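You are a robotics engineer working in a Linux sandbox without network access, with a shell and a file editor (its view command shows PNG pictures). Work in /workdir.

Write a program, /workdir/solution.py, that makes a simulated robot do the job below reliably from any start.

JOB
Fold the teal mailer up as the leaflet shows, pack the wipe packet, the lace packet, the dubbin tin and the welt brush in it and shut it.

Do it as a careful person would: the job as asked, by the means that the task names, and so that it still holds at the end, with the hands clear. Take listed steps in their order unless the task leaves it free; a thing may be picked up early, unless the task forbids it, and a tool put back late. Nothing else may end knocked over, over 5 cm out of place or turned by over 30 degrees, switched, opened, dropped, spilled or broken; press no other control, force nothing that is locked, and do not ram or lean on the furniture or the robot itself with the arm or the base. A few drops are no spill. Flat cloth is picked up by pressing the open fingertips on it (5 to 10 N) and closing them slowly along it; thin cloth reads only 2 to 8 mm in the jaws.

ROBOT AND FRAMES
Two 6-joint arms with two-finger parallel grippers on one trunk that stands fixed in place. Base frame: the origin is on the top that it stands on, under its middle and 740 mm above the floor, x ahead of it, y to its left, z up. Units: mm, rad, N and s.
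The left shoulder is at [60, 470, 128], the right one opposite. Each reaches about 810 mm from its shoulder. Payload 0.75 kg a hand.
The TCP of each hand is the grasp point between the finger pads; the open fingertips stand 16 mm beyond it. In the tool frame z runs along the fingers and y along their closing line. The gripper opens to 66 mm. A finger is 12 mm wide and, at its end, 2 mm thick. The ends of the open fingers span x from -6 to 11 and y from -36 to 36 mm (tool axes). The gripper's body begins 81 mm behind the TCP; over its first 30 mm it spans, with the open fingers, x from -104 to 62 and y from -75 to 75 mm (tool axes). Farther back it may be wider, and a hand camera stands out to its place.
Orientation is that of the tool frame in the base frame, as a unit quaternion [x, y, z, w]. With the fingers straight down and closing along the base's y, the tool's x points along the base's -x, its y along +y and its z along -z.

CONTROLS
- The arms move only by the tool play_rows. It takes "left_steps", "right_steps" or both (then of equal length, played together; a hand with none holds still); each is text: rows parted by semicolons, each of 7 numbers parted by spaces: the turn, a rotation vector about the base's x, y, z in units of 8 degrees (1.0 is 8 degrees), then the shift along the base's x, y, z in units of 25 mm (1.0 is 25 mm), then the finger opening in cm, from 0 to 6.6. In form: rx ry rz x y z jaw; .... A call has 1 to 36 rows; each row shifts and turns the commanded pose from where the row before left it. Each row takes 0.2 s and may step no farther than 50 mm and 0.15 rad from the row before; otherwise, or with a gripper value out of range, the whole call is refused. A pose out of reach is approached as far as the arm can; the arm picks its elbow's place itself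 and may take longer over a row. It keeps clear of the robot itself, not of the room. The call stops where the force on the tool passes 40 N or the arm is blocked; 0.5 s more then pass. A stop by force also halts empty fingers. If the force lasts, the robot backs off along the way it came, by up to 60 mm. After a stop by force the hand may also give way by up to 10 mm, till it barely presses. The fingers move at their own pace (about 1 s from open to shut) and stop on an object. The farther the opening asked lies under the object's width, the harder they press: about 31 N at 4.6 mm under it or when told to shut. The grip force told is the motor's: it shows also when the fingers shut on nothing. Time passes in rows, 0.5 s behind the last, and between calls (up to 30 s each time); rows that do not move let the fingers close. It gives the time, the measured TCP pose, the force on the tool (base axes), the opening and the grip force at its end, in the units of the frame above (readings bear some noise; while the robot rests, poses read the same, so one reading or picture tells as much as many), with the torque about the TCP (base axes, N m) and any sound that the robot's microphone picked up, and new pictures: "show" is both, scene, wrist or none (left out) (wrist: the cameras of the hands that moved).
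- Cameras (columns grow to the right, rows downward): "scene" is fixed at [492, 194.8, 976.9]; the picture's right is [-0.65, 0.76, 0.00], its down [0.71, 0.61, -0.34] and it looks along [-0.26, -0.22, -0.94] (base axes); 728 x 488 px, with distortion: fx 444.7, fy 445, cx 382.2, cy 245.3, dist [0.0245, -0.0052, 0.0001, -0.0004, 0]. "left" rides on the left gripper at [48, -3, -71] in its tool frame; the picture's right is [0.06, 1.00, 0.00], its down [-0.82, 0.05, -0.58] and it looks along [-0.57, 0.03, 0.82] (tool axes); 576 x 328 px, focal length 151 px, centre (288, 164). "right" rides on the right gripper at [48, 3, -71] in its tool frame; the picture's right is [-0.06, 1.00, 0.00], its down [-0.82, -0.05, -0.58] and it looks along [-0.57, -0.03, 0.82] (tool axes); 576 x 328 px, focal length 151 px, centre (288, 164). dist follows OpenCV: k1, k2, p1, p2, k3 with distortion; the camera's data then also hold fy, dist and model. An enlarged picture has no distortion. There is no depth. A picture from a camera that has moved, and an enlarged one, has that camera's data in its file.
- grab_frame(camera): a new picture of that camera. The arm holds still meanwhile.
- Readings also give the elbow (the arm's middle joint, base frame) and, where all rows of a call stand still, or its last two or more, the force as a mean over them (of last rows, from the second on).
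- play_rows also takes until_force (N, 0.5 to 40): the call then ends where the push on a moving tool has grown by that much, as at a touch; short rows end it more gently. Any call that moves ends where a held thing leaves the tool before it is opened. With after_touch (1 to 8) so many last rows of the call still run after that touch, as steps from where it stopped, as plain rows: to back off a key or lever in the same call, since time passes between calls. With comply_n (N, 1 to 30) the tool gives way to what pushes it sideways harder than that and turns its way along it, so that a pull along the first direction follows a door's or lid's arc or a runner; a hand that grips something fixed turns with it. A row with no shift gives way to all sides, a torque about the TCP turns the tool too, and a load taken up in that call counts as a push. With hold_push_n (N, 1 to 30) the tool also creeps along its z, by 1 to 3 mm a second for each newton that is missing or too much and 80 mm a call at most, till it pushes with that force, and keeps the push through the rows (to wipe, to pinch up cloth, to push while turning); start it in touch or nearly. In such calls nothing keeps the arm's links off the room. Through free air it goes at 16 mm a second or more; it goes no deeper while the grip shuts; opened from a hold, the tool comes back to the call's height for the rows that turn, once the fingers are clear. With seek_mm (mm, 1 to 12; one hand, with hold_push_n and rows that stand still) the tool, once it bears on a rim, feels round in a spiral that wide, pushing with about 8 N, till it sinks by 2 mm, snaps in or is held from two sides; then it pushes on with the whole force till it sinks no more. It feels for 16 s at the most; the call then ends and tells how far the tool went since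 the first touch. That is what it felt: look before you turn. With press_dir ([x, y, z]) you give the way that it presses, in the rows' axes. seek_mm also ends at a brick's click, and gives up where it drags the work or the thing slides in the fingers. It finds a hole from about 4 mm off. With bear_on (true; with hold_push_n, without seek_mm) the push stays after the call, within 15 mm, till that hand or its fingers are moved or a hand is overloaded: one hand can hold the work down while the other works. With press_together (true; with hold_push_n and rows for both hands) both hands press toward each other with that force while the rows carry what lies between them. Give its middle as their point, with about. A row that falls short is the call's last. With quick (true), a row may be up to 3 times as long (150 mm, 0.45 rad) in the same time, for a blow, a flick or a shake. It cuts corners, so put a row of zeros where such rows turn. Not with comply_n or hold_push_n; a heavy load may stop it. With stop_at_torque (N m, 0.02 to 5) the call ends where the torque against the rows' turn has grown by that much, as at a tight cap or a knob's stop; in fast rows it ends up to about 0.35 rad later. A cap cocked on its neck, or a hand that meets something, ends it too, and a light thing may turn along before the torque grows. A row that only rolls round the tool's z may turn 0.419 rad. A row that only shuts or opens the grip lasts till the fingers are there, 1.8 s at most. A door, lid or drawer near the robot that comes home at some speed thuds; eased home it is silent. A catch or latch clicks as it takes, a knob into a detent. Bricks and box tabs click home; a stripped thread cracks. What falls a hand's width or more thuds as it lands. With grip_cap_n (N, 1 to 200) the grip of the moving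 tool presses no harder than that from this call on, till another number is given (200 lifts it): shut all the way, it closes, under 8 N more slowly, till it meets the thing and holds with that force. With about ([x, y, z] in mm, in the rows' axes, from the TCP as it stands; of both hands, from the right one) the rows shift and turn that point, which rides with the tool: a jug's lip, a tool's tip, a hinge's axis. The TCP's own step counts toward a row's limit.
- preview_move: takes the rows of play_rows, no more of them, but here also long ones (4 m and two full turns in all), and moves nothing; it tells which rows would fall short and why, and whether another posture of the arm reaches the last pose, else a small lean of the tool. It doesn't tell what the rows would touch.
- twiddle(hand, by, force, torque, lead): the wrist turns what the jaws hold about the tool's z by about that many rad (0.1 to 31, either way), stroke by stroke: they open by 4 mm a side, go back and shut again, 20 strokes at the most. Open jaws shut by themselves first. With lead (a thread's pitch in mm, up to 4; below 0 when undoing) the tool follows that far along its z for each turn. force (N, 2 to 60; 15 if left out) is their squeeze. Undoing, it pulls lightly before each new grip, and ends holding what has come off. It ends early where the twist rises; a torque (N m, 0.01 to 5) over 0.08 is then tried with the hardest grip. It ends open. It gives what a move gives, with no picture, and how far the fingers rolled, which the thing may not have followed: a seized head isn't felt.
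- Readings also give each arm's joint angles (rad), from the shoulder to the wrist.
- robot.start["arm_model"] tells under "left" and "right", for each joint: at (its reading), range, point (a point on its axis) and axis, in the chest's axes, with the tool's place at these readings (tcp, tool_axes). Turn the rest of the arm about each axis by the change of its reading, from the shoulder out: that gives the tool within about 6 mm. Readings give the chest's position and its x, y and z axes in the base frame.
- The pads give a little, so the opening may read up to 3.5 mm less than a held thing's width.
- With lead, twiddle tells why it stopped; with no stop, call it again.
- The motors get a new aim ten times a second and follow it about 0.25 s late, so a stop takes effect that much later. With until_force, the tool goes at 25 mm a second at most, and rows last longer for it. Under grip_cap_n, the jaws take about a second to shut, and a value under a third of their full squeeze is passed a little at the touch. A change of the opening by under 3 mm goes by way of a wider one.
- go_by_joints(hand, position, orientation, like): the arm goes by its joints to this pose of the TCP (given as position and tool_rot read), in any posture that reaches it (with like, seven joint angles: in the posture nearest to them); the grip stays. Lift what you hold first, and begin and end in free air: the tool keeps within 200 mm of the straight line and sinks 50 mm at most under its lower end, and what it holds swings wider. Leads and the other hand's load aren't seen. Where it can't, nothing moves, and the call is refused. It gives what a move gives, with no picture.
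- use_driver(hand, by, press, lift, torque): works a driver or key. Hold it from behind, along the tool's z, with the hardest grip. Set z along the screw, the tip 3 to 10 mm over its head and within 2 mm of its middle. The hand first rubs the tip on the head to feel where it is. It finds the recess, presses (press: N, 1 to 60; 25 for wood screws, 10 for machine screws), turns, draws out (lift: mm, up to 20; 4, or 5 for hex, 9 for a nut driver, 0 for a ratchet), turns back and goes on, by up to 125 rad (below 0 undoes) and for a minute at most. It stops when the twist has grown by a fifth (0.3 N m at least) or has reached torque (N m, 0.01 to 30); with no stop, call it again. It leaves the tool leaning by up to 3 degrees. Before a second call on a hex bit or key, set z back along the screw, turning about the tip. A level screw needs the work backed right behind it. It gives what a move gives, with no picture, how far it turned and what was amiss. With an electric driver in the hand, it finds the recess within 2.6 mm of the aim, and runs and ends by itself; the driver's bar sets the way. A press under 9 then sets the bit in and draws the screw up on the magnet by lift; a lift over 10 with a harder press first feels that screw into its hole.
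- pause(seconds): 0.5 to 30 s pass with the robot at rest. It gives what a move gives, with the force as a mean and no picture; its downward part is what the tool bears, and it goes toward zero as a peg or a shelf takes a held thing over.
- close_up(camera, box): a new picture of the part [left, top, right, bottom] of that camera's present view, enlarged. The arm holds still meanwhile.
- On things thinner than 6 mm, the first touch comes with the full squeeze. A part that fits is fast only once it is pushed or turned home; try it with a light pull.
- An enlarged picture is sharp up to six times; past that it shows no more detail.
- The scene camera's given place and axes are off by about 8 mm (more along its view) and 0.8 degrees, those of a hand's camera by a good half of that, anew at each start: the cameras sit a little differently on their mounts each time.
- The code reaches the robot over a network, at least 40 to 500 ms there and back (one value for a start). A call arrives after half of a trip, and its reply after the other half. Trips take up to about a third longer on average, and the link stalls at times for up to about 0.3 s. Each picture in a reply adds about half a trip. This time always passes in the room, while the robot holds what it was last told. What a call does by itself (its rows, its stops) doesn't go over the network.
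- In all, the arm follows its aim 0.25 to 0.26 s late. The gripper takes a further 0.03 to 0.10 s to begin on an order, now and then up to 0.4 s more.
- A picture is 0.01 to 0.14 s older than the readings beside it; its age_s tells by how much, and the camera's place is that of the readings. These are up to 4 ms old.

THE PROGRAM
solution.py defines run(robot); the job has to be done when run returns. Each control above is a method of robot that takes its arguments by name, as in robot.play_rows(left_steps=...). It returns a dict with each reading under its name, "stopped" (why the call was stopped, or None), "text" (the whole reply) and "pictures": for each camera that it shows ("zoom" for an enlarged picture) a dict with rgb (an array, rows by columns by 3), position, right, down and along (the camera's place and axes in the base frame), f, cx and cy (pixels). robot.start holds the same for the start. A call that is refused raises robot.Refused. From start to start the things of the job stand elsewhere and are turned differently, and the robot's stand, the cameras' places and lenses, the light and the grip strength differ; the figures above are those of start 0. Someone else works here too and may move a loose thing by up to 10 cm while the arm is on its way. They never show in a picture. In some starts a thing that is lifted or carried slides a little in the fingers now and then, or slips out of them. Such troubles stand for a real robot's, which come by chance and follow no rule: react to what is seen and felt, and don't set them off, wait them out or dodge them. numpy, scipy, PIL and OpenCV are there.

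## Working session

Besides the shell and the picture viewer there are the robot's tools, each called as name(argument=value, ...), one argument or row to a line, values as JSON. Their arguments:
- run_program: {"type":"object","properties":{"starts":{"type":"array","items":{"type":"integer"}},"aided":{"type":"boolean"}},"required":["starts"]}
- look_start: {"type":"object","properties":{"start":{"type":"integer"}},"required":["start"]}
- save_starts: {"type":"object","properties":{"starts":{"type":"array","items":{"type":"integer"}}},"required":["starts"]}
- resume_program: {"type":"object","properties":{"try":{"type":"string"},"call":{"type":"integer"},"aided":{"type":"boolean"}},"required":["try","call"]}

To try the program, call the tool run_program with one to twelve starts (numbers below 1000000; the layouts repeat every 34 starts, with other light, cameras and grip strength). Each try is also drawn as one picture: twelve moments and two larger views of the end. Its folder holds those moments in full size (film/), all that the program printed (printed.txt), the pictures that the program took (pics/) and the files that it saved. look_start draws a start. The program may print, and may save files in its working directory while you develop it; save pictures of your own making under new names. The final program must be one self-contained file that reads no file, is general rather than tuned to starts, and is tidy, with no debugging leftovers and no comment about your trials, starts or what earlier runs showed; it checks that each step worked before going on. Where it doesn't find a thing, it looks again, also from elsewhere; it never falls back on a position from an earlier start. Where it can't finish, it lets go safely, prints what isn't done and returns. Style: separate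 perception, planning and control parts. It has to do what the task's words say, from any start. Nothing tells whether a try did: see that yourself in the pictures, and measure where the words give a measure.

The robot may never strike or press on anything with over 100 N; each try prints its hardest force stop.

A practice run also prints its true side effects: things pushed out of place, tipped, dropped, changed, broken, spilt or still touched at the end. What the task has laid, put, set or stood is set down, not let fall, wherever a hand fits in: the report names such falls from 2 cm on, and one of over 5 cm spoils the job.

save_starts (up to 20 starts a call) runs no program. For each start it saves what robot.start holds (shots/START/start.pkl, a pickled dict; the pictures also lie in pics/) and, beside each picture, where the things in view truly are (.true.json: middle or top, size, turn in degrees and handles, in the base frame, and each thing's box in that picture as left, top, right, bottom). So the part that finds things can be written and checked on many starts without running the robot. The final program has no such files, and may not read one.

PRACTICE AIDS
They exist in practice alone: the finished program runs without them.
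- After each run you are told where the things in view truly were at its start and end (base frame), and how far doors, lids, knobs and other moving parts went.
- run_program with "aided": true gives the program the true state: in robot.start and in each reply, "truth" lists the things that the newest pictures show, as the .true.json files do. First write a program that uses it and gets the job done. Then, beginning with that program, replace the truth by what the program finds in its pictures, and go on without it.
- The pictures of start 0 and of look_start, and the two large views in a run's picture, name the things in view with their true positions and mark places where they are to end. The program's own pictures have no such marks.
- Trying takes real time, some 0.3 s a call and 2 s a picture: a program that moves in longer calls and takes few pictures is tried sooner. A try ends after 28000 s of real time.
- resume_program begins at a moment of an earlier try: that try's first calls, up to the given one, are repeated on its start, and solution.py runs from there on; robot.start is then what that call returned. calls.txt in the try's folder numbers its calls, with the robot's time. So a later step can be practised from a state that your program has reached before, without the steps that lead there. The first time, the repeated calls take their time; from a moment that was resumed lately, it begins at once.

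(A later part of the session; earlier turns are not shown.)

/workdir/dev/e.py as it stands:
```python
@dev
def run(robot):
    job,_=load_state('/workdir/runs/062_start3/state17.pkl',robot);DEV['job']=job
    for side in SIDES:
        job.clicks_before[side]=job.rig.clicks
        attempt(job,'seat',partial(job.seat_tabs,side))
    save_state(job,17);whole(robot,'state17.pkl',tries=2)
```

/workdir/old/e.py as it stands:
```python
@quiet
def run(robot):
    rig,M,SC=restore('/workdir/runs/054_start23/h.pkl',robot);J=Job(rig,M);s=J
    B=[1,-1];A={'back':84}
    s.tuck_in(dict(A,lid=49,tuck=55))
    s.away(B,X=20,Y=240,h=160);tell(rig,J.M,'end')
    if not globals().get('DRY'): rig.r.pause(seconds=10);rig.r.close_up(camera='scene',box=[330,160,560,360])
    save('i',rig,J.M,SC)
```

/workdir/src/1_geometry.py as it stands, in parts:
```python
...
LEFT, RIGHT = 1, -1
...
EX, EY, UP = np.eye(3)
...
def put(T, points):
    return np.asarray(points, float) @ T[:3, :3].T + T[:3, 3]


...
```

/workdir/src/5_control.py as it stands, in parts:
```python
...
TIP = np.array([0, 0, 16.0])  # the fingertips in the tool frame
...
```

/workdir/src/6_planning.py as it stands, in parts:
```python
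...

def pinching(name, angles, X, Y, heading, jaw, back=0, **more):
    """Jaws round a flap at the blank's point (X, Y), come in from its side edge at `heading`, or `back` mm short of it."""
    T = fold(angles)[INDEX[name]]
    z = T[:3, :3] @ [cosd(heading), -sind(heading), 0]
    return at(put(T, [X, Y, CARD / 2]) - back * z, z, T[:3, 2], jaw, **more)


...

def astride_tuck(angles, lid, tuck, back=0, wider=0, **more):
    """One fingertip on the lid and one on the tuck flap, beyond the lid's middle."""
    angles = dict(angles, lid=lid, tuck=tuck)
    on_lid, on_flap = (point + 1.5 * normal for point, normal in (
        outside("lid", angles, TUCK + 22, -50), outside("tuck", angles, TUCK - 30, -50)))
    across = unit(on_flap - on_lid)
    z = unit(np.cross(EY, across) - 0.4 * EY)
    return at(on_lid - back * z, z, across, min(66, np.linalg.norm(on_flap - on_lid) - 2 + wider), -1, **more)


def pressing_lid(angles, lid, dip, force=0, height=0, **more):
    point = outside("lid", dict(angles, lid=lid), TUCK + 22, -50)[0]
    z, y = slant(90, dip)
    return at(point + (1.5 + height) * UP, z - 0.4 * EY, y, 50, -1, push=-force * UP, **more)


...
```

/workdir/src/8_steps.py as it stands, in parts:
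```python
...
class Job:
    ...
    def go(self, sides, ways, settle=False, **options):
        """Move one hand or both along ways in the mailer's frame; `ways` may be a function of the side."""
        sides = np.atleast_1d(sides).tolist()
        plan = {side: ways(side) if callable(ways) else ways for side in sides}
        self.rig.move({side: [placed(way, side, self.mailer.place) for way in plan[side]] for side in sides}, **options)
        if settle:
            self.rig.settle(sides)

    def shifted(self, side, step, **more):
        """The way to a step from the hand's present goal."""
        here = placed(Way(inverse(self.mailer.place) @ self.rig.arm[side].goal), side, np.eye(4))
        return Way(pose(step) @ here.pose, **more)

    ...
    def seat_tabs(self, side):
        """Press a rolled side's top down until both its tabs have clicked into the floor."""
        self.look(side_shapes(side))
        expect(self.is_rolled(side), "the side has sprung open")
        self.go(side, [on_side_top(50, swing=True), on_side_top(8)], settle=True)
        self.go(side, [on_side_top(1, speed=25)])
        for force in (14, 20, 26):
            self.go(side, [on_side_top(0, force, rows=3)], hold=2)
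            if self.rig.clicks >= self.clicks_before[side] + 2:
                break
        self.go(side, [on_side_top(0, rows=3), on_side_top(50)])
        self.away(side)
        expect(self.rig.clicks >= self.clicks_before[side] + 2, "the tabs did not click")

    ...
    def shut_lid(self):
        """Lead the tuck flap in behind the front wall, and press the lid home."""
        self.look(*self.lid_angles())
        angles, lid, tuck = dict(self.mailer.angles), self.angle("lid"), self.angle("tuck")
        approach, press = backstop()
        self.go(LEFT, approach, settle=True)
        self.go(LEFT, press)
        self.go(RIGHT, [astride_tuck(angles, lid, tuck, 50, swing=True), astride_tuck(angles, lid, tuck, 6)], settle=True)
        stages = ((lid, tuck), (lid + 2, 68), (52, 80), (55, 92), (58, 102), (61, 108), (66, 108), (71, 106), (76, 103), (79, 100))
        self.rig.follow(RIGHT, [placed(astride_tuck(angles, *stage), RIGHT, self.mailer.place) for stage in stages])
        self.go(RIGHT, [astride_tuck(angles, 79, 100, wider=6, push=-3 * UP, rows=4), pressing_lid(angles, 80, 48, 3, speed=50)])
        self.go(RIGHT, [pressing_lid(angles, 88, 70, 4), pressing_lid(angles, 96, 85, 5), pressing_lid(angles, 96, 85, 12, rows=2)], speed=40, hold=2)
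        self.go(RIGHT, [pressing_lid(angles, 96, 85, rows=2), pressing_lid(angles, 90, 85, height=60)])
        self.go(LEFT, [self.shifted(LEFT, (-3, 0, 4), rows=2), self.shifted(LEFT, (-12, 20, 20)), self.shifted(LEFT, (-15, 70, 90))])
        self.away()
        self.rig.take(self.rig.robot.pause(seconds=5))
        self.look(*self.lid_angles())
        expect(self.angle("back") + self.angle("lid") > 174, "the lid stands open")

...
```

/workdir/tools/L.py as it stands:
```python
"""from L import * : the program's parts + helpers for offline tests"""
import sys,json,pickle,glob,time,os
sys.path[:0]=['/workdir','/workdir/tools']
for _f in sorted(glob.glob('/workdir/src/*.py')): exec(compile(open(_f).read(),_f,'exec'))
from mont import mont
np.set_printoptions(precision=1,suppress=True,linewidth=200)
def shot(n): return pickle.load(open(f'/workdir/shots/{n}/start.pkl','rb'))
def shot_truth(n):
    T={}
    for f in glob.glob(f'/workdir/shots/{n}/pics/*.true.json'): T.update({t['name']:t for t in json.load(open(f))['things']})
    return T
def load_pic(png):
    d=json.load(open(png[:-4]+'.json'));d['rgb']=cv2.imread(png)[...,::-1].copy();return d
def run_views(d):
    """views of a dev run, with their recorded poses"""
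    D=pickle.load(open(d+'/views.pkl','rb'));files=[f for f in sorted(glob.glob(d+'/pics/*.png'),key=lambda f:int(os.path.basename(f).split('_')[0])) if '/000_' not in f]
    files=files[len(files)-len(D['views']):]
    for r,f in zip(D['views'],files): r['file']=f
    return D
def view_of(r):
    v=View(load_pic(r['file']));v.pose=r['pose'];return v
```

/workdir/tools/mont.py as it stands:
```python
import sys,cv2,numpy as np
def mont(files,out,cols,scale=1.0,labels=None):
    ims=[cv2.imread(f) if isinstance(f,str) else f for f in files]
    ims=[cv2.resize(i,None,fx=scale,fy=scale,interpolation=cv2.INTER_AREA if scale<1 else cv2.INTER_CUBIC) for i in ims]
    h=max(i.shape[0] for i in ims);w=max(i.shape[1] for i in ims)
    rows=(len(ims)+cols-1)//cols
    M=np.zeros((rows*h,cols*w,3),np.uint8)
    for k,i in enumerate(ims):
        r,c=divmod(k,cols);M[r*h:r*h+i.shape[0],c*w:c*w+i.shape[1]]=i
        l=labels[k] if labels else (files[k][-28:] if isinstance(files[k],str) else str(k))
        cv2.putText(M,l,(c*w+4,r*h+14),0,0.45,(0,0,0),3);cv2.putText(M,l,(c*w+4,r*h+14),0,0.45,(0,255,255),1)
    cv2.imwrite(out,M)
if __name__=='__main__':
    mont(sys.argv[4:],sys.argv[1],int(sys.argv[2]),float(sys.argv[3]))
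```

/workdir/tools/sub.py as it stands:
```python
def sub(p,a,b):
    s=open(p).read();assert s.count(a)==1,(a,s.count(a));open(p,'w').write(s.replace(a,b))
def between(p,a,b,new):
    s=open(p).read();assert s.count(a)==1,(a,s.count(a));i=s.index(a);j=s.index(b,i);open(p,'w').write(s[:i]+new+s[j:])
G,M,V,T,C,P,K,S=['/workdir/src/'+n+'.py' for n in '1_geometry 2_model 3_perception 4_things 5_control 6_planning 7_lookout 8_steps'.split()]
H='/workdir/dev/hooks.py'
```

View /workdir/runs/063_start3/film.png

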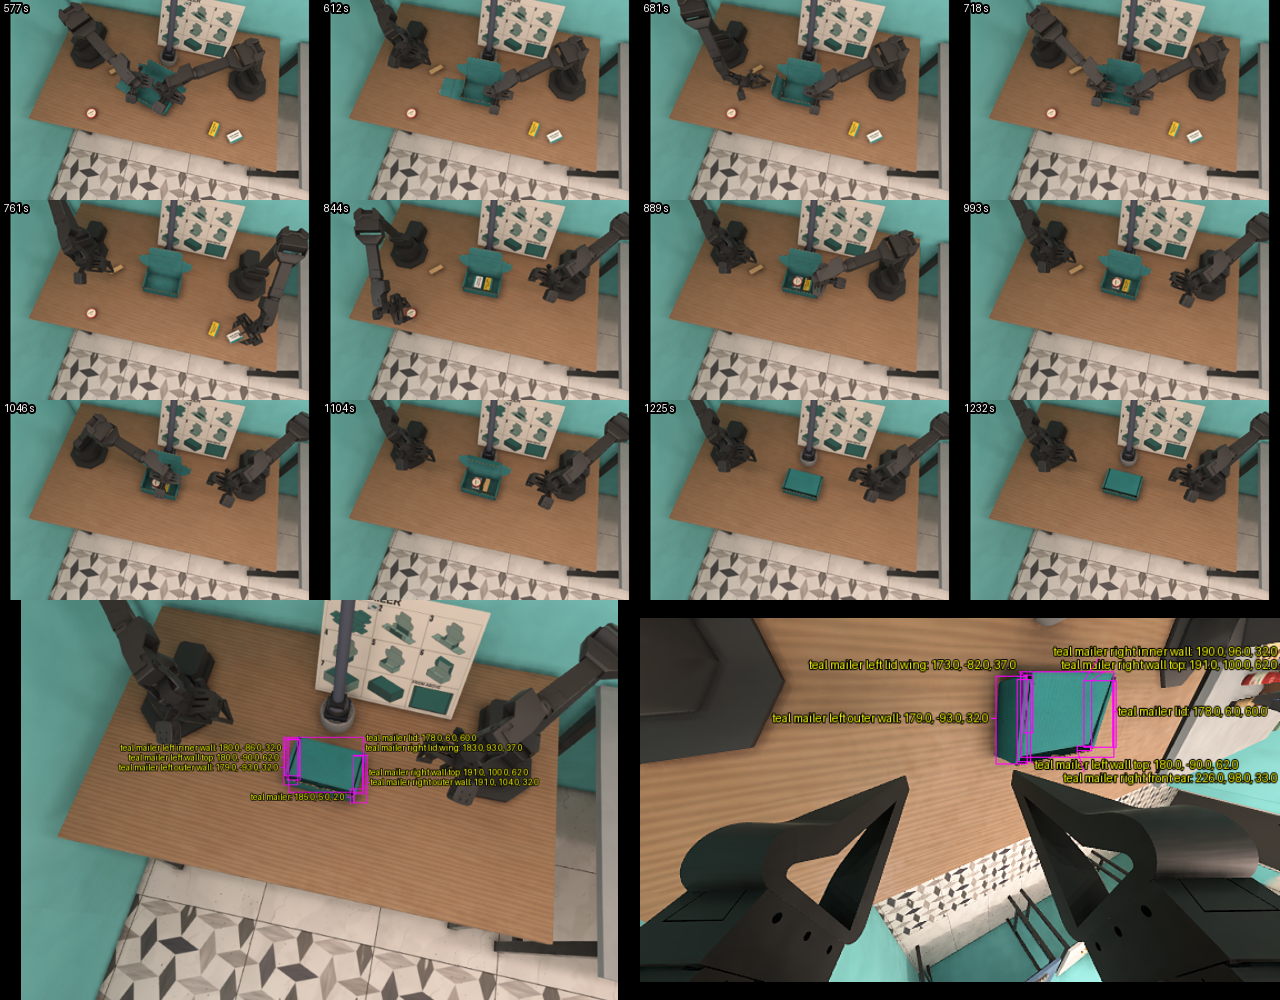

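```bash
cd /workdir; cat runs/057_start23/log.txt | tail -22 | cut -c1-200; tail -30 runs/063_start3/calls.txt | head -3; cat tools/dry.py | head -70
```

```text
stop(0.0 0.0 0.0) #5 l(-66 62 6) e(-1 0 4) F(-2 8 32) w0 r(21 -242 158) e(-2 -1 -2) F(2 2 -0) w66 | (172 2 2) 91 0 back=84 bear+=90 bear-=90 front=86 fear+=90 inner-=90 lid=49 outer+=90 top+=90 wing+=
ready(0.0 0.0 0.0) #10 l(-66 62 6) e(-1 0 4) F(-1 6 31) w0 r(18 49 145) e(0 1 1) F(-1 -0 -2) w47 | (172 2 2) 91 0 top-=90 tuck=55
tuck(0.1 0.0 -4.0) #12 l(-66 62 6) e(-1 0 4) F(-1 7 32) w0 r(18 49 136) e(-1 -1 -2) F(0 1 2) w47 | (172 0 2) 91 0 tuck=60
tuck(-0.3 0.0 -1.6) #15 l(-66 62 6) e(-1 0 4) F(-1 7 32) w0 r(19 52 136) e(-2 2 3) F(0 0 -2) w45 | (171 0 2) 90 0 lid=53
tuck(-1.1 0.0 -3.4) #18 l(-66 62 6) e(-1 0 4) F(-1 6 32) w0 r(24 48 128) e(2 -2 -0) F(2 -0 1) w43 | (169 -3 2) 89 0 lid=58 tuck=65
tuck(-2.2 0.0 -2.7) #21 l(-66 62 6) e(-1 0 4) F(-1 7 32) w0 r(23 49 122) e(1 -1 1) F(2 -1 -1) w39 | (168 -3 2) 88 0 lid=61 tuck=82
tuck(-3.1 0.0 -3.4) #24 l(-66 62 6) e(-1 0 4) F(-2 6 31) w0 r(25 48 113) e(2 -2 -2) F(6 -1 1) w37 | (166 -4 2) 87 0 lid=66 tuck=95
tuck(-4.1 0.0 -3.8) #27 l(-66 62 6) e(-1 0 4) F(-3 5 31) w0 r(26 48 109) e(1 -2 -0) F(8 1 1) w34 | (166 -4 2) 87 0 lid=68 tuck=106
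tuck(-4.1 0.0 -3.4) #30 l(-66 62 6) e(-1 0 4) F(-1 6 32) w0 r(28 49 102) e(-0 -1 0) F(6 -3 0) w34 | (166 -4 2) 87 0 lid=72 tuck=109
tuck(-1.9 0.0 -5.3) #33 l(-66 62 6) e(-1 0 4) F(-1 8 32) w0 r(26 51 90) e(-6 1 -3) F(1 -0 3) w35 | (163 -6 2) 85 0 tuck=114
tuck(-1.0 0.0 -3.4) #34 l(-66 62 6) e(-1 0 4) F(-1 7 31) w0 r(34 50 85) e(-1 -0 0) F(-3 -4 2) w38 | (163 -6 2) 85 0 lid=75 tuck=101 wing+=88 wing-=88
tuck(-0.9 0.0 -3.7) #35 l(-66 62 6) e(-1 0 4) F(-1 6 32) w0 r(37 49 80) e(1 -1 0) F(-3 -6 2) w36 | (163 -6 2) 85 0 lid=79 tuck=96
  !! stopped in row 4 (right hand): the held thing left the tool; the commanded pose is now the measured one []
slack(0.0 0.0 0.0) #37 l(-66 62 6) e(0 0 0) F(-1 3 5) w0 r(39 50 80) e(0 0 0) F(2 3 2) w36 | (163 -5 2) 85 0 inner+=89 tuck=93
free(0.0 0.0 -3.0) #38 l(-66 62 6) e(-0 0 0) F(-1 -1 1) w0 r(48 51 85) e(6 1 11) F(-1 -1 0) w50 | (164 -5 2) 85 0 tuck=92
pressed(0.0 0.0 -12.0) #39 l(-66 62 6) e(-0 0 0) F(0 -1 -0) w0 r(53 46 62) e(-0 -4 -1) F(0 2 3) w50 | (163 -10 2) 85 0 fear-=90 lid=97 tuck=82
up(0.0 0.0 0.0) #40 l(-66 62 6) e(-0 0 0) F(-0 -1 0) w0 r(52 56 148) e(-0 5 15) F(-0 1 -2) w50 | (163 -10 2) 85 0 
stop off(0.0 0.0 0.0) #41 l(-80 127 101) e(2 -5 5) F(-0 -2 -1) w0 r(52 56 150) e(-0 6 17) F(-1 0 -3) w50 | (163 -10 2) 85 0 
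end #42 l(20 238 163) e(-1 -2 3) F(-1 3 -2) w66 r(23 -237 171) e(2 3 11) F(1 2 -0) w66 | (163 -10 2) 85 0 outer-=90
SAVED i at call 44 t 757.3
728 1182.0 s play_rows
729 1183.8 s play_rows
730 1187.9 s play_rows
"""dry run of the whole job on a kinematic stand-in: reach, wrist singularity, clearances. dry.py START [all]"""
from L import *
import L
from scipy.spatial import cKDTree
def box(x,y,z,st=8):
    g=np.stack(np.meshgrid(*[np.linspace(a,b,max(2,int((b-a)/st)+1)) for a,b in (x,y,z)],indexing='ij'),-1)
    m=np.ones(g.shape[:3],bool);m[1:-1,1:-1,1:-1]=False;return g[m]
BODY=np.r_[box((-22,22),(-76,76),(-103,-73)),box((40,60),(-9,9),(-95,-75)),box((-110,-60),(-24,24),(-140,-95)),box((-60,50),(-20,20),(-130,-90)),box((-25,25),(-32,32),(-200,-103))]
def fingers(j):
    P=[]
    for z in np.arange(16,-74,-6.):
        f=min(1,(16-z)/71);o=min(26,1.5+(16-z)*24/61);i=max(0,-z*7/60)
        for s in (1,-1): P+=[(x,s*(j/2+y),z) for x in np.linspace(-4-23*f,7+23*f,4) for y in (i,o)]
    return np.array(P)
DIST=[cv2.distanceTransform(np.uint8(CHART!=i),cv2.DIST_L2,3)/2 for i in range(len(PANELS))]
def clearance(P,angles):
    out={}
    for n,T,D in zip(PANELS,fold(angles),DIST):
        Q=put(inverse(T),P);c=np.clip(Q[:,:2]*2+650.5,0,1299).astype(int);out[n]=np.hypot(D[c[:,1],c[:,0]],np.maximum(0,np.abs(Q[:,2]-1.5)-1.5)).min()
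    return out
n=int(sys.argv[1]);ALL=len(sys.argv)>2;S=shot(n);T=shot_truth(n)
class Robot:
    start=S;Refused=KeyError
    def pause(s,**k): return S
job=Job(Robot());rig=job.rig;rig.take=lambda r:r;L.expect=lambda *a:None;trace=[];flag={}
def play(rows,**k):
    for row in zip(*rows.values()):
        for side,r in zip(rows,row): a=rig.arm[side];a.command_for(*r);a.q=a.aim;a.width=a.jaw
        trace.append({k:(a.q,a.jaw,k in rows) for k,a in rig.arm.items()})
def jump(side,q):
    a=rig.arm[side];q0=a.aim;flag['jump']=1;a.adrift=False
    play({side:[(q0+(q-q0)*t,np.zeros(4),a.jaw) for t in np.linspace(0,1,15)]})
rig.play=play;rig.jump=jump;_move=rig.move
def move(ways,**k):
    f=sys._getframe(1)
    while f.f_code.co_name in('go','grasp','take_front_wall','take_side_wall','follow'): f=f.f_back
    sw=any(w[0].swing for w in ways.values())
    if sw and max(map(len,ways.values()))>1: move2({s:w[:1] for s,w in ways.items()},f,1,**k);move2({s:w[1:] for s,w in ways.items()},f,0,**k)
    else: move2(ways,f,sw,**k)
def move2(ways,f,sw,**k):
    trace.clear();flag.clear();name=f'{f.f_code.co_name}:{f.f_lineno}'+(' swing' if sw else '')
    try: _move(ways,**k)
    except Trouble as t: print('  !!',name,t);return
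    if not(sw or ALL or len(trace)>2): return
    gap=mast=low=base=1e3;near={};q4=[]
    for t in trace[::1 if sw else 2]+trace[-1:]:
        P={}
        for s,(q,j,moving) in t.items():
            G=rig.arm[s].true(q);P[s]=put(G,np.r_[BODY,fingers(j)])
            if moving:
                hi=P[s][P[s][:,2]>45];mast=min(mast,np.hypot(*hi[:,:2].T).min()-42);low=min(low,P[s][:len(BODY) if not sw else None,2].min());q4.append(q[4])
                base=min(base,np.hypot(*(P[s][P[s][:,2]<200,:2]-shoulder(s)[:2]).T).min(initial=1e3)-70)
                if 1:
                    for p,d in clearance(put(inverse(job.mailer.place),P[s] if sw else P[s][:len(BODY)]),job.mailer.angles).items(): near[p]=min(near.get(p,1e3),d)
        gap=min(gap,cKDTree(P[1]).query(P[-1][::2])[0].min())
    w=[f'gap {gap:.0f}']*int(gap<25)+[f'mast {mast:.0f}']*int(mast<30)+[f'base {base:.0f}']*int(base<25)+[f'low {low:.0f}']*int(low<35)+[f'q4 {min(q4):.2f}..{max(q4):.2f}']*int(min(q4)<.35 or max(q4)>2.1)+[f'{p} {d:.0f}' for p,d in near.items() if d<15]+list(flag)
    if w: print('  ',name,'+'.join(HAND[s][0] for s in ways),*w)
rig.move=move
A=job.mailer.angles;script=[]
def look(*d):
    if script: A.update(script.pop(0))
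job.look=look;eye=job.lookout
P0=lambda t,o=0:planar(*t['centre'][:2],np.radians(t['yaw']+o))
job.mailer.place=P0(T['teal mailer'],-90);where={t.name:P0(T[t.name]) for t in eye.things}
def find(things):
    for t in things:
        if t.place is None: rig.move(outlook(210,330));t.place=where[t.name]
eye.find_things=find
def sight(thing,side,near,within):
    if within<50: where[thing.name]=near;print('    put',thing.name,near[:3,3])
```

```bash
cd /workdir/tools && cat > ed1.py <<'E'
from sub import *
sub(P,'''def pressing_lid(angles, lid, dip, force=0, height=0, **more):
''','''def pressing_lid(angles, lid, force=0, height=0, dip=90, jaw=56, **more):
    """One fingertip on the lid; the other passes in front of the front wall."""
''')
sub(P,"z - 0.4 * EY, y, 50, -1, push","z - 0.4 * EY, y, jaw, -1, push")
between(S,"        self.go(RIGHT, [astride_tuck(angles, 79, 100, wider=6","        self.go(LEFT, [self.shifted(LEFT, (-3","""        self.go(RIGHT, [pressing_lid(angles, 79, 3, dip=60, jaw=38, rows=4), pressing_lid(angles, 82, 3, rows=4)], speed=50)
        self.go(RIGHT, [pressing_lid(angles, 96, 5), pressing_lid(angles, 96, 11, rows=2)], speed=40, hold=2)
        self.go(RIGHT, [pressing_lid(angles, 96, rows=2), pressing_lid(angles, 96, height=70)])
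""")
sub(P,"back=0, wider=0, **more","back=0, **more")
sub(P," - 2 + wider)"," - 2)")
sub(S,"(14, 20, 26)","(13, 17, 21)")
E
python3 ed1.py; cd /workdir; printf '@dev\ndef run(robot): whole(robot,tries=3)\n' > dev/e.py; ./mk; cd tools; python3 - <<'E'
from L import *
A=dict(back=84.7,front=86)
for w in (astride_tuck(A,76,103),astride_tuck(A,79,100),pressing_lid(A,79,3,dip=60,jaw=38),pressing_lid(A,82),pressing_lid(A,96)):
    print(put(w.pose,TIP+np.outer([-1,1],EY)*(w.jaw/2+1)).ravel(),w.jaw)
E
```

```text
[ 21.7 -50.   96.1  49.8 -50.   71. ] 35.59145098898524
[ 23.4 -50.   91.5  51.6 -50.   65.3] 36.51194738801801
[ 23.8 -50.   91.6  58.4 -50.   71.6] 38
[ 25.1 -50.   86.9  83.1 -50.   86.9] 56
[ 27.9 -50.   64.5  85.9 -50.   64.5] 56
```

run_program(
  starts=[0,2,3,6,8,10,12,16,23,25,30,31],
  aided=true,
)

```text
start 0: the program ran to its end; ended at 860 s after 484 calls; force stops 0; side effects: none; picture: runs/064_start0/film.png
truly, at the start (base frame, mm): teal mailer middle [184.0, -3.0, 2.0], turned 117.0 degrees; wipe packet middle [172.0, 371.0, 9.0], turned -140.0 degrees; teal mailer inside top [180.0, -5.0, 3.0], turned 117.0 degrees; lace packet middle [269.0, 247.0, 9.0], turned -138.0 degrees; dubbin tin middle [244.0, -330.0, 9.0], turned -134.0 degrees; welt brush middle [137.0, -298.0, 10.0], turned -66.0 degrees; teal mailer front wall middle [263.0, 38.0, 2.0], turned to 0.0 degrees (shut 90.0, open 0.0); teal mailer right front ear middle [207.0, 145.0, 2.0], turned to -0.0 degrees (shut 90.0, open 0.0); teal mailer left front ear middle [318.0, -71.0, 2.0], turned to -0.0 degrees (shut 90.0, open 0.0); teal mailer left wall top middle [258.0, -148.0, 2.0], turned to 0.0 degrees (shut 90.0, open 0.0); teal mailer left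 inner wall middle [273.0, -178.0, 2.0], turned to 0.0 degrees (shut 90.0, open 0.0); teal mailer left outer wall middle [243.0, -118.0, 2.0], turned to -0.0 degrees (shut 90.0, open 0.0); teal mailer right outer wall middle [125.0, 112.0, 2.0], turned to -0.0 degrees (shut 90.0, open 0.0); teal mailer left back ear middle [161.0, -151.0, 2.0], turned to 0.0 degrees (shut 90.0, open 0.0); teal mailer right inner wall middle [94.0, 171.0, 2.0], turned to 0.0 degrees (shut 90.0, open 0.0); teal mailer back wall middle [104.0, -44.0, 2.0], turned to -0.0 degrees (shut 90.0, open 0.0)
truly, at the end (base frame, mm): teal mailer middle [233.0, 2.0, 2.0], turned 93.0 degrees; wipe packet middle [172.0, 371.0, 9.0], turned -140.0 degrees; teal mailer inside top [229.0, 1.0, 3.0], turned 93.0 degrees; lace packet middle [297.0, 325.0, 9.0], turned -179.0 degrees; dubbin tin middle [244.0, -330.0, 9.0], turned -134.0 degrees; welt brush middle [137.0, -298.0, 10.0], turned -66.0 degrees; teal mailer right lid wing middle [156.0, 107.0, 120.0], turned to 0.3 degrees (shut 90.0, open 0.0); teal mailer left lid wing middle [167.0, -111.0, 120.0], turned to 0.9 degrees (shut 90.0, open 0.0); teal mailer left wall top middle [240.0, -134.0, 53.0], turned to 48.6 degrees (shut 90.0, open 0.0); teal mailer left inner wall middle [238.0, -105.0, 64.0], turned to 64.6 degrees (shut 90.0, open 0.0); teal mailer right wall top middle [229.0, 97.0, 63.0], turned to 81.6 degrees (shut 90.0, open 0.0); teal mailer left outer wall middle [239.0, -116.0, 25.0], turned to 51.3 degrees (shut 90.0, open 0.0); teal mailer right outer wall middle [228.0, 100.0, 32.0], turned to 89.6 degrees (shut 90.0, open 0.0); teal mailer right front ear middle [264.0, 98.0, 33.0], turned to 89.5 degrees (shut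 90.0, open 0.0); teal mailer left front ear middle [273.0, -92.0, 33.0], turned to 89.3 degrees (shut 90.0, open 0.0); teal mailer right inner wall middle [229.0, 93.0, 34.0], turned to 97.6 degrees (shut 90.0, open 0.0)
truly, parts that move: teal mailer front wall turns from 90 (shut) to 0 (open) degrees: 0 at the start, 0 to 161.1 on the way, 85.9 at the end; teal mailer right front ear turns from 90 (shut) to 0 (open) degrees: -0 at the start, -77.3 to 144.2 on the way, 89.5 at the end; teal mailer left front ear turns from 90 (shut) to 0 (open) degrees: -0 at the start, -77.3 to 132.9 on the way, 89.3 at the end; teal mailer left wall top turns from 90 (shut) to 0 (open) degrees: 0 at the start, 0 to 83.4 on the way, 48.6 at the end; teal mailer left inner wall turns from 90 (shut) to 0 (open) degrees: 0 at the start, 0 to 111.1 on the way, 64.6 at the end; teal mailer left outer wall turns from 90 (shut) to 0 (open) degrees: -0 at the start, -0 to 90.1 on the way, 51.3 at the end; teal mailer right outer wall turns from 90 (shut) to 0 (open) degrees: -0 at the start, -0.1 to 90.2 on the way, 89.6 at the end; teal mailer left back ear turns from 90 (shut) to 0 (open) degrees: 0 at the start, 0 to 93.2 on the way, 87.1 at the end

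start 2: the program ran to its end; ended at 613 s after 421 calls; force stops 0; side effects: none; picture: runs/064_start2/film.png
truly, at the start (base frame, mm): teal mailer middle [213.0, 105.0, 2.0], turned 89.0 degrees; wipe packet middle [5.0, 303.0, 9.0], turned -147.0 degrees; teal mailer inside top [209.0, 105.0, 3.0], turned 89.0 degrees; lace packet middle [230.0, 488.0, 9.0], turned 103.0 degrees; dubbin tin middle [295.0, -185.0, 9.0], turned 44.0 degrees; welt brush middle [23.0, -152.0, 10.0], turned -140.0 degrees; teal mailer right inner wall middle [217.0, 301.0, 2.0], turned to 0.0 degrees (shut 90.0, open 0.0); teal mailer right wall top middle [216.0, 268.0, 2.0], turned to 0.0 degrees (shut 90.0, open 0.0); teal mailer right front ear middle [303.0, 225.0, 2.0], turned to -0.0 degrees (shut 90.0, open 0.0); teal mailer right outer wall middle [215.0, 234.0, 2.0], turned to -0.0 degrees (shut 90.0, open 0.0); teal mailer right back ear middle [127.0, 228.0, 2.0], turned to 0.0 degrees (shut 90.0, open 0.0); teal mailer front wall middle [302.0, 104.0, 2.0], turned to 0.0 degrees (shut 90.0, open 0.0); teal mailer right lid wing middle [37.0, 218.0, 2.0], turned to 0.0 degrees (shut 90.0, open 0.0)
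truly, at the end (base frame, mm): teal mailer middle [365.0, 0.0, 39.0], turned 105.0 degrees; wipe packet middle [5.0, 303.0, 9.0], turned -147.0 degrees; teal mailer inside top [361.0, -1.0, 38.0], turned 105.0 degrees; lace packet middle [230.0, 488.0, 9.0], turned 103.0 degrees; dubbin tin middle [303.0, -343.0, 9.0], turned 73.0 degrees; welt brush middle [22.0, -260.0, 10.0], turned 0.0 degrees; teal mailer left inner wall middle [415.0, -190.0, 40.0], turned to 0.1 degrees (shut 90.0, open 0.0); teal mailer left wall top middle [407.0, -157.0, 40.0], turned to 0.4 degrees (shut 90.0, open 0.0); teal mailer left front ear middle [398.0, -89.0, 91.0], turned to 90.3 degrees (shut 90.0, open 0.0); teal mailer right wall top middle [301.0, 134.0, 72.0], turned to 45.1 degrees (shut 90.0, open 0.0); teal mailer right inner wall middle [292.0, 109.0, 90.0], turned to 52.1 degrees (shut 90.0, open 0.0); teal mailer left outer wall middle [398.0, -125.0, 40.0], turned to 0.3 degrees (shut 90.0, open 0.0); teal mailer right front ear middle [349.0, 94.0, 90.0], turned to 89.3 degrees (shut 90.0, open 0.0); teal mailer right outer wall middle [321.0, 115.0, 54.0], turned to 39.7 degrees (shut 90.0, open 0.0); teal mailer left back ear middle [317.0, -111.0, 29.0], turned to 89.1 degrees (shut 90.0, open 0.0); teal mailer front wall middle [396.0, 8.0, 103.0], turned to 77.7 degrees (shut 90.0, open 0.0)
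truly, parts that move: teal mailer right inner wall turns from 90 (shut) to 0 (open) degrees: 0 at the start, 0 to 110.2 on the way, 52.1 at the end; teal mailer right wall top turns from 90 (shut) to 0 (open) degrees: 0 at the start, 0 to 97.4 on the way, 45.1 at the end; teal mailer right front ear turns from 90 (shut) to 0 (open) degrees: -0 at the start, -77 to 131.8 on the way, 89.3 at the end; teal mailer right outer wall turns from 90 (shut) to 0 (open) degrees: -0 at the start, -0.1 to 90 on the way, 39.7 at the end; teal mailer right back ear turns from 90 (shut) to 0 (open) degrees: 0 at the start, 0 to 89.6 on the way, 84.6 at the end; teal mailer front wall turns from 90 (shut) to 0 (open) degrees: 0 at the start, 0 to 161 on the way, 77.7 at the end; teal mailer right lid wing turns from 90 (shut) to 0 (open) degrees: 0 at the start, 0 to 0.5 on the way, 0.4 at the end; teal mailer back wall turns from 90 (shut) to 0 (open) degrees: -0 at the start, -0.3 to 89.3 on the way, 39.8 at the end

start 3: the program ran to its end; ended at 799 s after 463 calls; force stops 0; side effects: none; picture: runs/064_start3/film.png
truly, at the start (base frame, mm): teal mailer middle [362.0, 10.0, 2.0], turned 106.0 degrees; wipe packet middle [382.0, 429.0, 9.0], turned 127.0 degrees; teal mailer inside top [358.0, 9.0, 3.0], turned 106.0 degrees; lace packet middle [366.0, 320.0, 9.0], turned 166.0 degrees; dubbin tin middle [418.0, -331.0, 9.0], turned 132.0 degrees; welt brush middle [201.0, -234.0, 10.0], turned -21.0 degrees; teal mailer right inner wall middle [307.0, 198.0, 2.0], turned to 0.0 degrees (shut 90.0, open 0.0); teal mailer right wall top middle [316.0, 166.0, 2.0], turned to 0.0 degrees (shut 90.0, open 0.0); teal mailer right front ear middle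 [413.0, 151.0, 2.0], turned to -0.0 degrees (shut 90.0, open 0.0); teal mailer right outer wall middle [326.0, 134.0, 2.0], turned to -0.0 degrees (shut 90.0, open 0.0); teal mailer right back ear middle [244.0, 101.0, 2.0], turned to 0.0 degrees (shut 90.0, open 0.0); teal mailer left back ear middle [311.0, -131.0, 2.0], turned to 0.0 degrees (shut 90.0, open 0.0); teal mailer left lid wing middle [222.0, -145.0, 2.0], turned to 0.0 degrees (shut 90.0, open 0.0); teal mailer back wall middle [276.0, -15.0, 2.0], turned to -0.0 degrees (shut 90.0, open 0.0); teal mailer lid middle [192.0, -40.0, 2.0], turned to -0.0 degrees (shut 90.0, open 0.0); teal mailer front wall middle [448.0, 35.0, 2.0], turned to 0.0 degrees (shut 90.0, open 0.0)
truly, at the end (base frame, mm): teal mailer middle [235.0, 7.0, 2.0], turned 90.0 degrees; wipe packet middle [382.0, 429.0, 9.0], turned 127.0 degrees; teal mailer inside top [231.0, 7.0, 3.0], turned 90.0 degrees; lace packet middle [366.0, 320.0, 9.0], turned 166.0 degrees; dubbin tin middle [418.0, -331.0, 9.0], turned 132.0 degrees; welt brush middle [140.0, -280.0, 10.0], turned -45.0 degrees; teal mailer right lid wing middle [162.0, 116.0, 120.0], turned to 0.5 degrees (shut 90.0, open 0.0); teal mailer left lid wing middle [164.0, -103.0, 120.0], turned to 1.0 degrees (shut 90.0, open 0.0); teal mailer right wall top middle [235.0, 102.0, 63.0], turned to 82.0 degrees (shut 90.0, open 0.0); teal mailer left wall top middle [236.0, -88.0, 64.0], turned to 69.8 degrees (shut 90.0, open 0.0); teal mailer right outer wall middle [235.0, 106.0, 32.0], turned to 89.5 degrees (shut 90.0, open 0.0); teal mailer left outer wall middle [236.0, -91.0, 32.0], turned to 89.8 degrees (shut 90.0, open 0.0); teal mailer right front ear middle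 [270.0, 103.0, 33.0], turned to 89.5 degrees (shut 90.0, open 0.0); teal mailer left front ear middle [272.0, -88.0, 33.0], turned to 89.5 degrees (shut 90.0, open 0.0); teal mailer right inner wall middle [235.0, 99.0, 33.0], turned to 97.3 degrees (shut 90.0, open 0.0); teal mailer left inner wall middle [236.0, -84.0, 35.0], turned to 108.2 degrees (shut 90.0, open 0.0)
truly, parts that move: teal mailer right inner wall turns from 90 (shut) to 0 (open) degrees: 0 at the start, 0 to 109.1 on the way, 97.3 at the end; teal mailer right wall top turns from 90 (shut) to 0 (open) degrees: 0 at the start, 0 to 97.5 on the way, 82 at the end; teal mailer right front ear turns from 90 (shut) to 0 (open) degrees: -0 at the start, -76.9 to 128.8 on the way, 89.5 at the end; teal mailer right outer wall turns from 90 (shut) to 0 (open) degrees: -0 at the start, -0 to 90.1 on the way, 89.5 at the end; teal mailer right back ear turns from 90 (shut) to 0 (open) degrees: 0 at the start, 0 to 89.9 on the way, 89.5 at the end; teal mailer left back ear turns from 90 (shut) to 0 (open) degrees: 0 at the start, 0 to 92.3 on the way, 89.5 at the end; teal mailer left lid wing turns from 90 (shut) to 0 (open) degrees: 0 at the start, 0 to 1.2 on the way, 1 at the end; teal mailer back wall turns from 90 (shut) to 0 (open) degrees: -0 at the start, -0.3 to 90.5 on the way, 83.6 at the end

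start 6: the program ran to its end; ended at 685 s after 455 calls; force stops 0; side effects: none; picture: runs/064_start6/film.png
truly, at the start (base frame, mm): teal mailer middle [288.0, -25.0, 2.0], turned 63.0 degrees; wipe packet middle [99.0, 292.0, 9.0], turned -105.0 degrees; teal mailer inside top [285.0, -23.0, 3.0], turned 63.0 degrees; lace packet middle [228.0, 354.0, 9.0], turned 157.0 degrees; dubbin tin middle [73.0, -241.0, 9.0], turned 135.0 degrees; welt brush middle [225.0, -353.0, 10.0], turned 163.0 degrees; teal mailer right outer wall middle [347.0, 90.0, 2.0], turned to -0.0 degrees (shut 90.0, open 0.0); teal mailer right wall top middle [363.0, 120.0, 2.0], turned to 0.0 degrees (shut 90.0, open 0.0); teal mailer right inner wall middle [378.0, 150.0, 2.0], turned to 0.0 degrees (shut 90.0, open 0.0); teal mailer right back ear middle [265.0, 123.0, 2.0], turned to 0.0 degrees (shut 90.0, open 0.0); teal mailer right front ear middle [422.0, 43.0, 2.0], turned to -0.0 degrees (shut 90.0, open 0.0); teal mailer back wall middle [209.0, 16.0, 2.0], turned to -0.0 degrees (shut 90.0, open 0.0); teal mailer right lid wing middle [180.0, 154.0, 2.0], turned to 0.0 degrees (shut 90.0, open 0.0); teal mailer left front ear middle [312.0, -173.0, 2.0], turned to -0.0 degrees (shut 90.0, open 0.0); teal mailer front wall middle [368.0, -66.0, 2.0], turned to 0.0 degrees (shut 90.0, open 0.0); teal mailer left outer wall middle [229.0, -140.0, 2.0], turned to -0.0 degrees (shut 90.0, open 0.0)
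truly, at the end (base frame, mm): teal mailer middle [225.0, 1.0, 2.0], turned 90.0 degrees; wipe packet middle [99.0, 292.0, 9.0], turned -105.0 degrees; teal mailer inside top [221.0, 1.0, 3.0], turned 90.0 degrees; lace packet middle [228.0, 354.0, 9.0], turned 157.0 degrees; dubbin tin middle [73.0, -283.0, 9.0], turned 135.0 degrees; welt brush middle [225.0, -353.0, 10.0], turned 163.0 degrees; teal mailer left lid wing middle [153.0, -109.0, 120.0], turned to 1.0 degrees (shut 90.0, open 0.0); teal mailer left wall top middle [224.0, -135.0, 53.0], turned to 49.9 degrees (shut 90.0, open 0.0); teal mailer right lid wing middle [153.0, 110.0, 120.0], turned to 0.4 degrees (shut 90.0, open 0.0); teal mailer left inner wall middle [224.0, -105.0, 64.0], turned to 63.4 degrees (shut 90.0, open 0.0); teal mailer right wall top middle [225.0, 96.0, 63.0], turned to 83.2 degrees (shut 90.0, open 0.0); teal mailer left outer wall middle [224.0, -117.0, 26.0], turned to 51.4 degrees (shut 90.0, open 0.0); teal mailer right outer wall middle [225.0, 99.0, 32.0], turned to 89.5 degrees (shut 90.0, open 0.0); teal mailer left front ear middle [260.0, -95.0, 33.0], turned to 89.8 degrees (shut 90.0, open 0.0); teal mailer right front ear middle [260.0, 96.0, 33.0], turned to 89.5 degrees (shut 90.0, open 0.0); teal mailer right inner wall middle [225.0, 92.0, 33.0], turned to 96.1 degrees (shut 90.0, open 0.0)
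truly, parts that move: teal mailer right outer wall turns from 90 (shut) to 0 (open) degrees: -0 at the start, -0.1 to 90.3 on the way, 89.5 at the end; teal mailer right wall top turns from 90 (shut) to 0 (open) degrees: 0 at the start, 0 to 92 on the way, 83.2 at the end; teal mailer right inner wall turns from 90 (shut) to 0 (open) degrees: 0 at the start, -0.1 to 109 on the way, 96.1 at the end; teal mailer right back ear turns from 90 (shut) to 0 (open) degrees: 0 at the start, 0 to 90.4 on the way, 89.5 at the end; teal mailer right front ear turns from 90 (shut) to 0 (open) degrees: -0 at the start, -76.7 to 130.3 on the way, 89.5 at the end; teal mailer back wall turns from 90 (shut) to 0 (open) degrees: -0 at the start, -0.2 to 90.3 on the way, 83.7 at the end; teal mailer right lid wing turns from 90 (shut) to 0 (open) degrees: 0 at the start, 0 to 0.5 on the way, 0.4 at the end; teal mailer left front ear turns from 90 (shut) to 0 (open) degrees: -0 at the start, -76.7 to 135.5 on the way, 89.8 at the end

start 8: the program ran to its end; ended at 567 s after 366 calls; force stops 0; side effects: none; picture: runs/064_start8/film.png
truly, at the start (base frame, mm): teal mailer middle [214.0, -49.0, 2.0], turned 68.0 degrees; wipe packet middle [59.0, 326.0, 9.0], turned 19.0 degrees; teal mailer inside top [211.0, -48.0, 3.0], turned 68.0 degrees; lace packet middle [202.0, 250.0, 9.0], turned 145.0 degrees; dubbin tin middle [236.0, -498.0, 9.0], turned -13.0 degrees; welt brush middle [239.0, -285.0, 10.0], turned -176.0 degrees; teal mailer right front ear middle [342.0, 29.0, 2.0], turned to -0.0 degrees (shut 90.0, open 0.0); teal mailer right wall top middle [276.0, 101.0, 2.0], turned to 0.0 degrees (shut 90.0, open 0.0); teal mailer right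 outer wall middle [263.0, 70.0, 2.0], turned to -0.0 degrees (shut 90.0, open 0.0); teal mailer right inner wall middle [289.0, 132.0, 2.0], turned to 0.0 degrees (shut 90.0, open 0.0); teal mailer front wall middle [297.0, -83.0, 2.0], turned to 0.0 degrees (shut 90.0, open 0.0); teal mailer left front ear middle [250.0, -195.0, 2.0], turned to -0.0 degrees (shut 90.0, open 0.0); teal mailer right back ear middle [179.0, 96.0, 2.0], turned to 0.0 degrees (shut 90.0, open 0.0); teal mailer back wall middle [131.0, -15.0, 2.0], turned to -0.0 degrees (shut 90.0, open 0.0); teal mailer left wall top middle [152.0, -200.0, 2.0], turned to 0.0 degrees (shut 90.0, open 0.0); teal mailer left outer wall middle [165.0, -169.0, 2.0], turned to -0.0 degrees (shut 90.0, open 0.0)
truly, at the end (base frame, mm): teal mailer middle [336.0, 1.0, 41.0], turned 91.0 degrees; wipe packet middle [59.0, 326.0, 9.0], turned 19.0 degrees; teal mailer inside top [332.0, 1.0, 39.0], turned 91.0 degrees; lace packet middle [201.0, 325.0, 9.0], turned -179.0 degrees; dubbin tin middle [236.0, -498.0, 9.0], turned -13.0 degrees; welt brush middle [245.0, -316.0, 10.0], turned -180.0 degrees; teal mailer right wall top middle [303.0, 140.0, 77.0], turned to 48.1 degrees (shut 90.0, open 0.0); teal mailer left inner wall middle [339.0, -195.0, 42.0], turned to 0.3 degrees (shut 90.0, open 0.0); teal mailer right inner wall middle [292.0, 113.0, 89.0], turned to 58.8 degrees (shut 90.0, open 0.0); teal mailer left wall top middle [339.0, -162.0, 41.0], turned to 0.4 degrees (shut 90.0, open 0.0); teal mailer right front ear middle [341.0, 97.0, 89.0], turned to 87.2 degrees (shut 90.0, open 0.0); teal mailer right outer wall middle [320.0, 120.0, 57.0], turned to 47.0 degrees (shut 90.0, open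 0.0); teal mailer left front ear middle [344.0, -94.0, 90.0], turned to 90.3 degrees (shut 90.0, open 0.0); teal mailer left outer wall middle [338.0, -128.0, 41.0], turned to 0.0 degrees (shut 90.0, open 0.0); teal mailer right back ear middle [262.0, 95.0, 28.0], turned to 89.4 degrees (shut 90.0, open 0.0); teal mailer left back ear middle [265.0, -95.0, 29.0], turned to 89.0 degrees (shut 90.0, open 0.0)
truly, parts that move: teal mailer right front ear turns from 90 (shut) to 0 (open) degrees: -0 at the start, -73.6 to 133 on the way, 87.2 at the end; teal mailer right wall top turns from 90 (shut) to 0 (open) degrees: 0 at the start, 0 to 89.6 on the way, 48.1 at the end; teal mailer right outer wall turns from 90 (shut) to 0 (open) degrees: -0 at the start, -0.1 to 90 on the way, 47 at the end; teal mailer right inner wall turns from 90 (shut) to 0 (open) degrees: 0 at the start, 0 to 111.2 on the way, 58.8 at the end; teal mailer front wall turns from 90 (shut) to 0 (open) degrees: 0 at the start, 0 to 160.5 on the way, 82.6 at the end; teal mailer left front ear turns from 90 (shut) to 0 (open) degrees: -0 at the start, -73.6 to 143.9 on the way, 90.3 at the end; teal mailer right back ear turns from 90 (shut) to 0 (open) degrees: 0 at the start, 0 to 89.6 on the way, 89.4 at the end; teal mailer back wall turns from 90 (shut) to 0 (open) degrees: -0 at the start, -0.3 to 88.4 on the way, 88.3 at the end

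start 10: the program ran to its end; ended at 197 s after 105 calls; force stops 1, the hardest at 40 N; side effects: none; picture: runs/064_start10/film.png
truly, at the start (base frame, mm): teal mailer middle [252.0, 74.0, 2.0], turned 118.0 degrees; wipe packet middle [199.0, 359.0, 9.0], turned -167.0 degrees; teal mailer inside top [249.0, 72.0, 3.0], turned 118.0 degrees; lace packet middle [312.0, 311.0, 9.0], turned 114.0 degrees; dubbin tin middle [325.0, -313.0, 9.0], turned -153.0 degrees; welt brush middle [164.0, -341.0, 10.0], turned 177.0 degrees; teal mailer left wall top middle [329.0, -70.0, 2.0], turned to 0.0 degrees (shut 90.0, open 0.0); teal mailer left inner wall middle [345.0, -99.0, 2.0], turned to 0.0 degrees (shut 90.0, open 0.0); teal mailer left outer wall middle [313.0, -40.0, 2.0], turned to -0.0 degrees (shut 90.0, open 0.0); teal mailer left front ear middle [387.0, 9.0, 2.0], turned to -0.0 degrees (shut 90.0, open 0.0); teal mailer left back ear middle [232.0, -75.0, 2.0], turned to 0.0 degrees (shut 90.0, open 0.0); teal mailer front wall middle [331.0, 116.0, 2.0], turned to 0.0 degrees (shut 90.0, open 0.0); teal mailer back wall middle [173.0, 31.0, 2.0], turned to -0.0 degrees (shut 90.0, open 0.0); teal mailer left lid wing middle [147.0, -107.0, 2.0], turned to 0.0 degrees (shut 90.0, open 0.0); teal mailer right front ear middle [272.0, 222.0, 2.0], turned to -0.0 degrees (shut 90.0, open 0.0); teal mailer right outer wall middle [191.0, 187.0, 2.0], turned to -0.0 degrees (shut 90.0, open 0.0)
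truly, at the end (base frame, mm): teal mailer middle [220.0, 1.0, 2.0], turned 90.0 degrees; wipe packet middle [199.0, 359.0, 9.0], turned -167.0 degrees; teal mailer inside top [216.0, 1.0, 3.0], turned 90.0 degrees; lace packet middle [312.0, 311.0, 9.0], turned 114.0 degrees; dubbin tin middle [325.0, -313.0, 9.0], turned -153.0 degrees; welt brush middle [164.0, -341.0, 10.0], turned 177.0 degrees; teal mailer right back ear middle [132.0, 119.0, 12.0], turned to 23.7 degrees (shut 90.0, open 0.0); teal mailer right outer wall middle [220.0, 130.0, 2.0], turned to 0.1 degrees (shut 90.0, open 0.0); teal mailer right lid wing middle [41.0, 109.0, 2.0], turned to 0.4 degrees (shut 90.0, open 0.0); teal mailer back wall middle [131.0, 0.0, 2.0], turned to -0.0 degrees (shut 90.0, open 0.0); teal mailer right wall top middle [219.0, 164.0, 2.0], turned to 0.4 degrees (shut 90.0, open 0.0); teal mailer right inner wall middle [219.0, 197.0, 2.0], turned to -0.0 degrees (shut 90.0, open 0.0); teal mailer lid middle [43.0, 0.0, 2.0], turned to 0.2 degrees (shut 90.0, open 0.0); teal mailer right front ear middle [308.0, 122.0, 2.0], turned to 0.0 degrees (shut 90.0, open 0.0); teal mailer front wall middle [310.0, 1.0, 2.0], turned to 0.2 degrees (shut 90.0, open 0.0); teal mailer tuck flap middle [-41.0, -1.0, 2.0], turned to -0.0 degrees (shut 90.0, open 0.0)
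truly, parts that move: teal mailer left wall top turns from 90 (shut) to 0 (open) degrees: 0 at the start, 0 to 0.4 on the way, 0.4 at the end; teal mailer left inner wall turns from 90 (shut) to 0 (open) degrees: 0 at the start, 0 to 0 on the way, -0 at the end; teal mailer left outer wall turns from 90 (shut) to 0 (open) degrees: -0 at the start, -0 to -0 on the way, -0 at the end; teal mailer left front ear turns from 90 (shut) to 0 (open) degrees: -0 at the start, -0 to -0 on the way, 0 at the end; teal mailer left back ear turns from 90 (shut) to 0 (open) degrees: 0 at the start, 0 to 0 on the way, 0 at the end; teal mailer front wall turns from 90 (shut) to 0 (open) degrees: 0 at the start, 0 to 0.2 on the way, 0.2 at the end; teal mailer back wall turns from 90 (shut) to 0 (open) degrees: -0 at the start, -0 to 0.1 on the way, -0 at the end; teal mailer left lid wing turns from 90 (shut) to 0 (open) degrees: 0 at the start, 0 to 0 on the way, 0 at the end

start 12: the program ran to its end; ended at 552 s after 350 calls; force stops 0; side effects: none; picture: runs/064_start12/film.png
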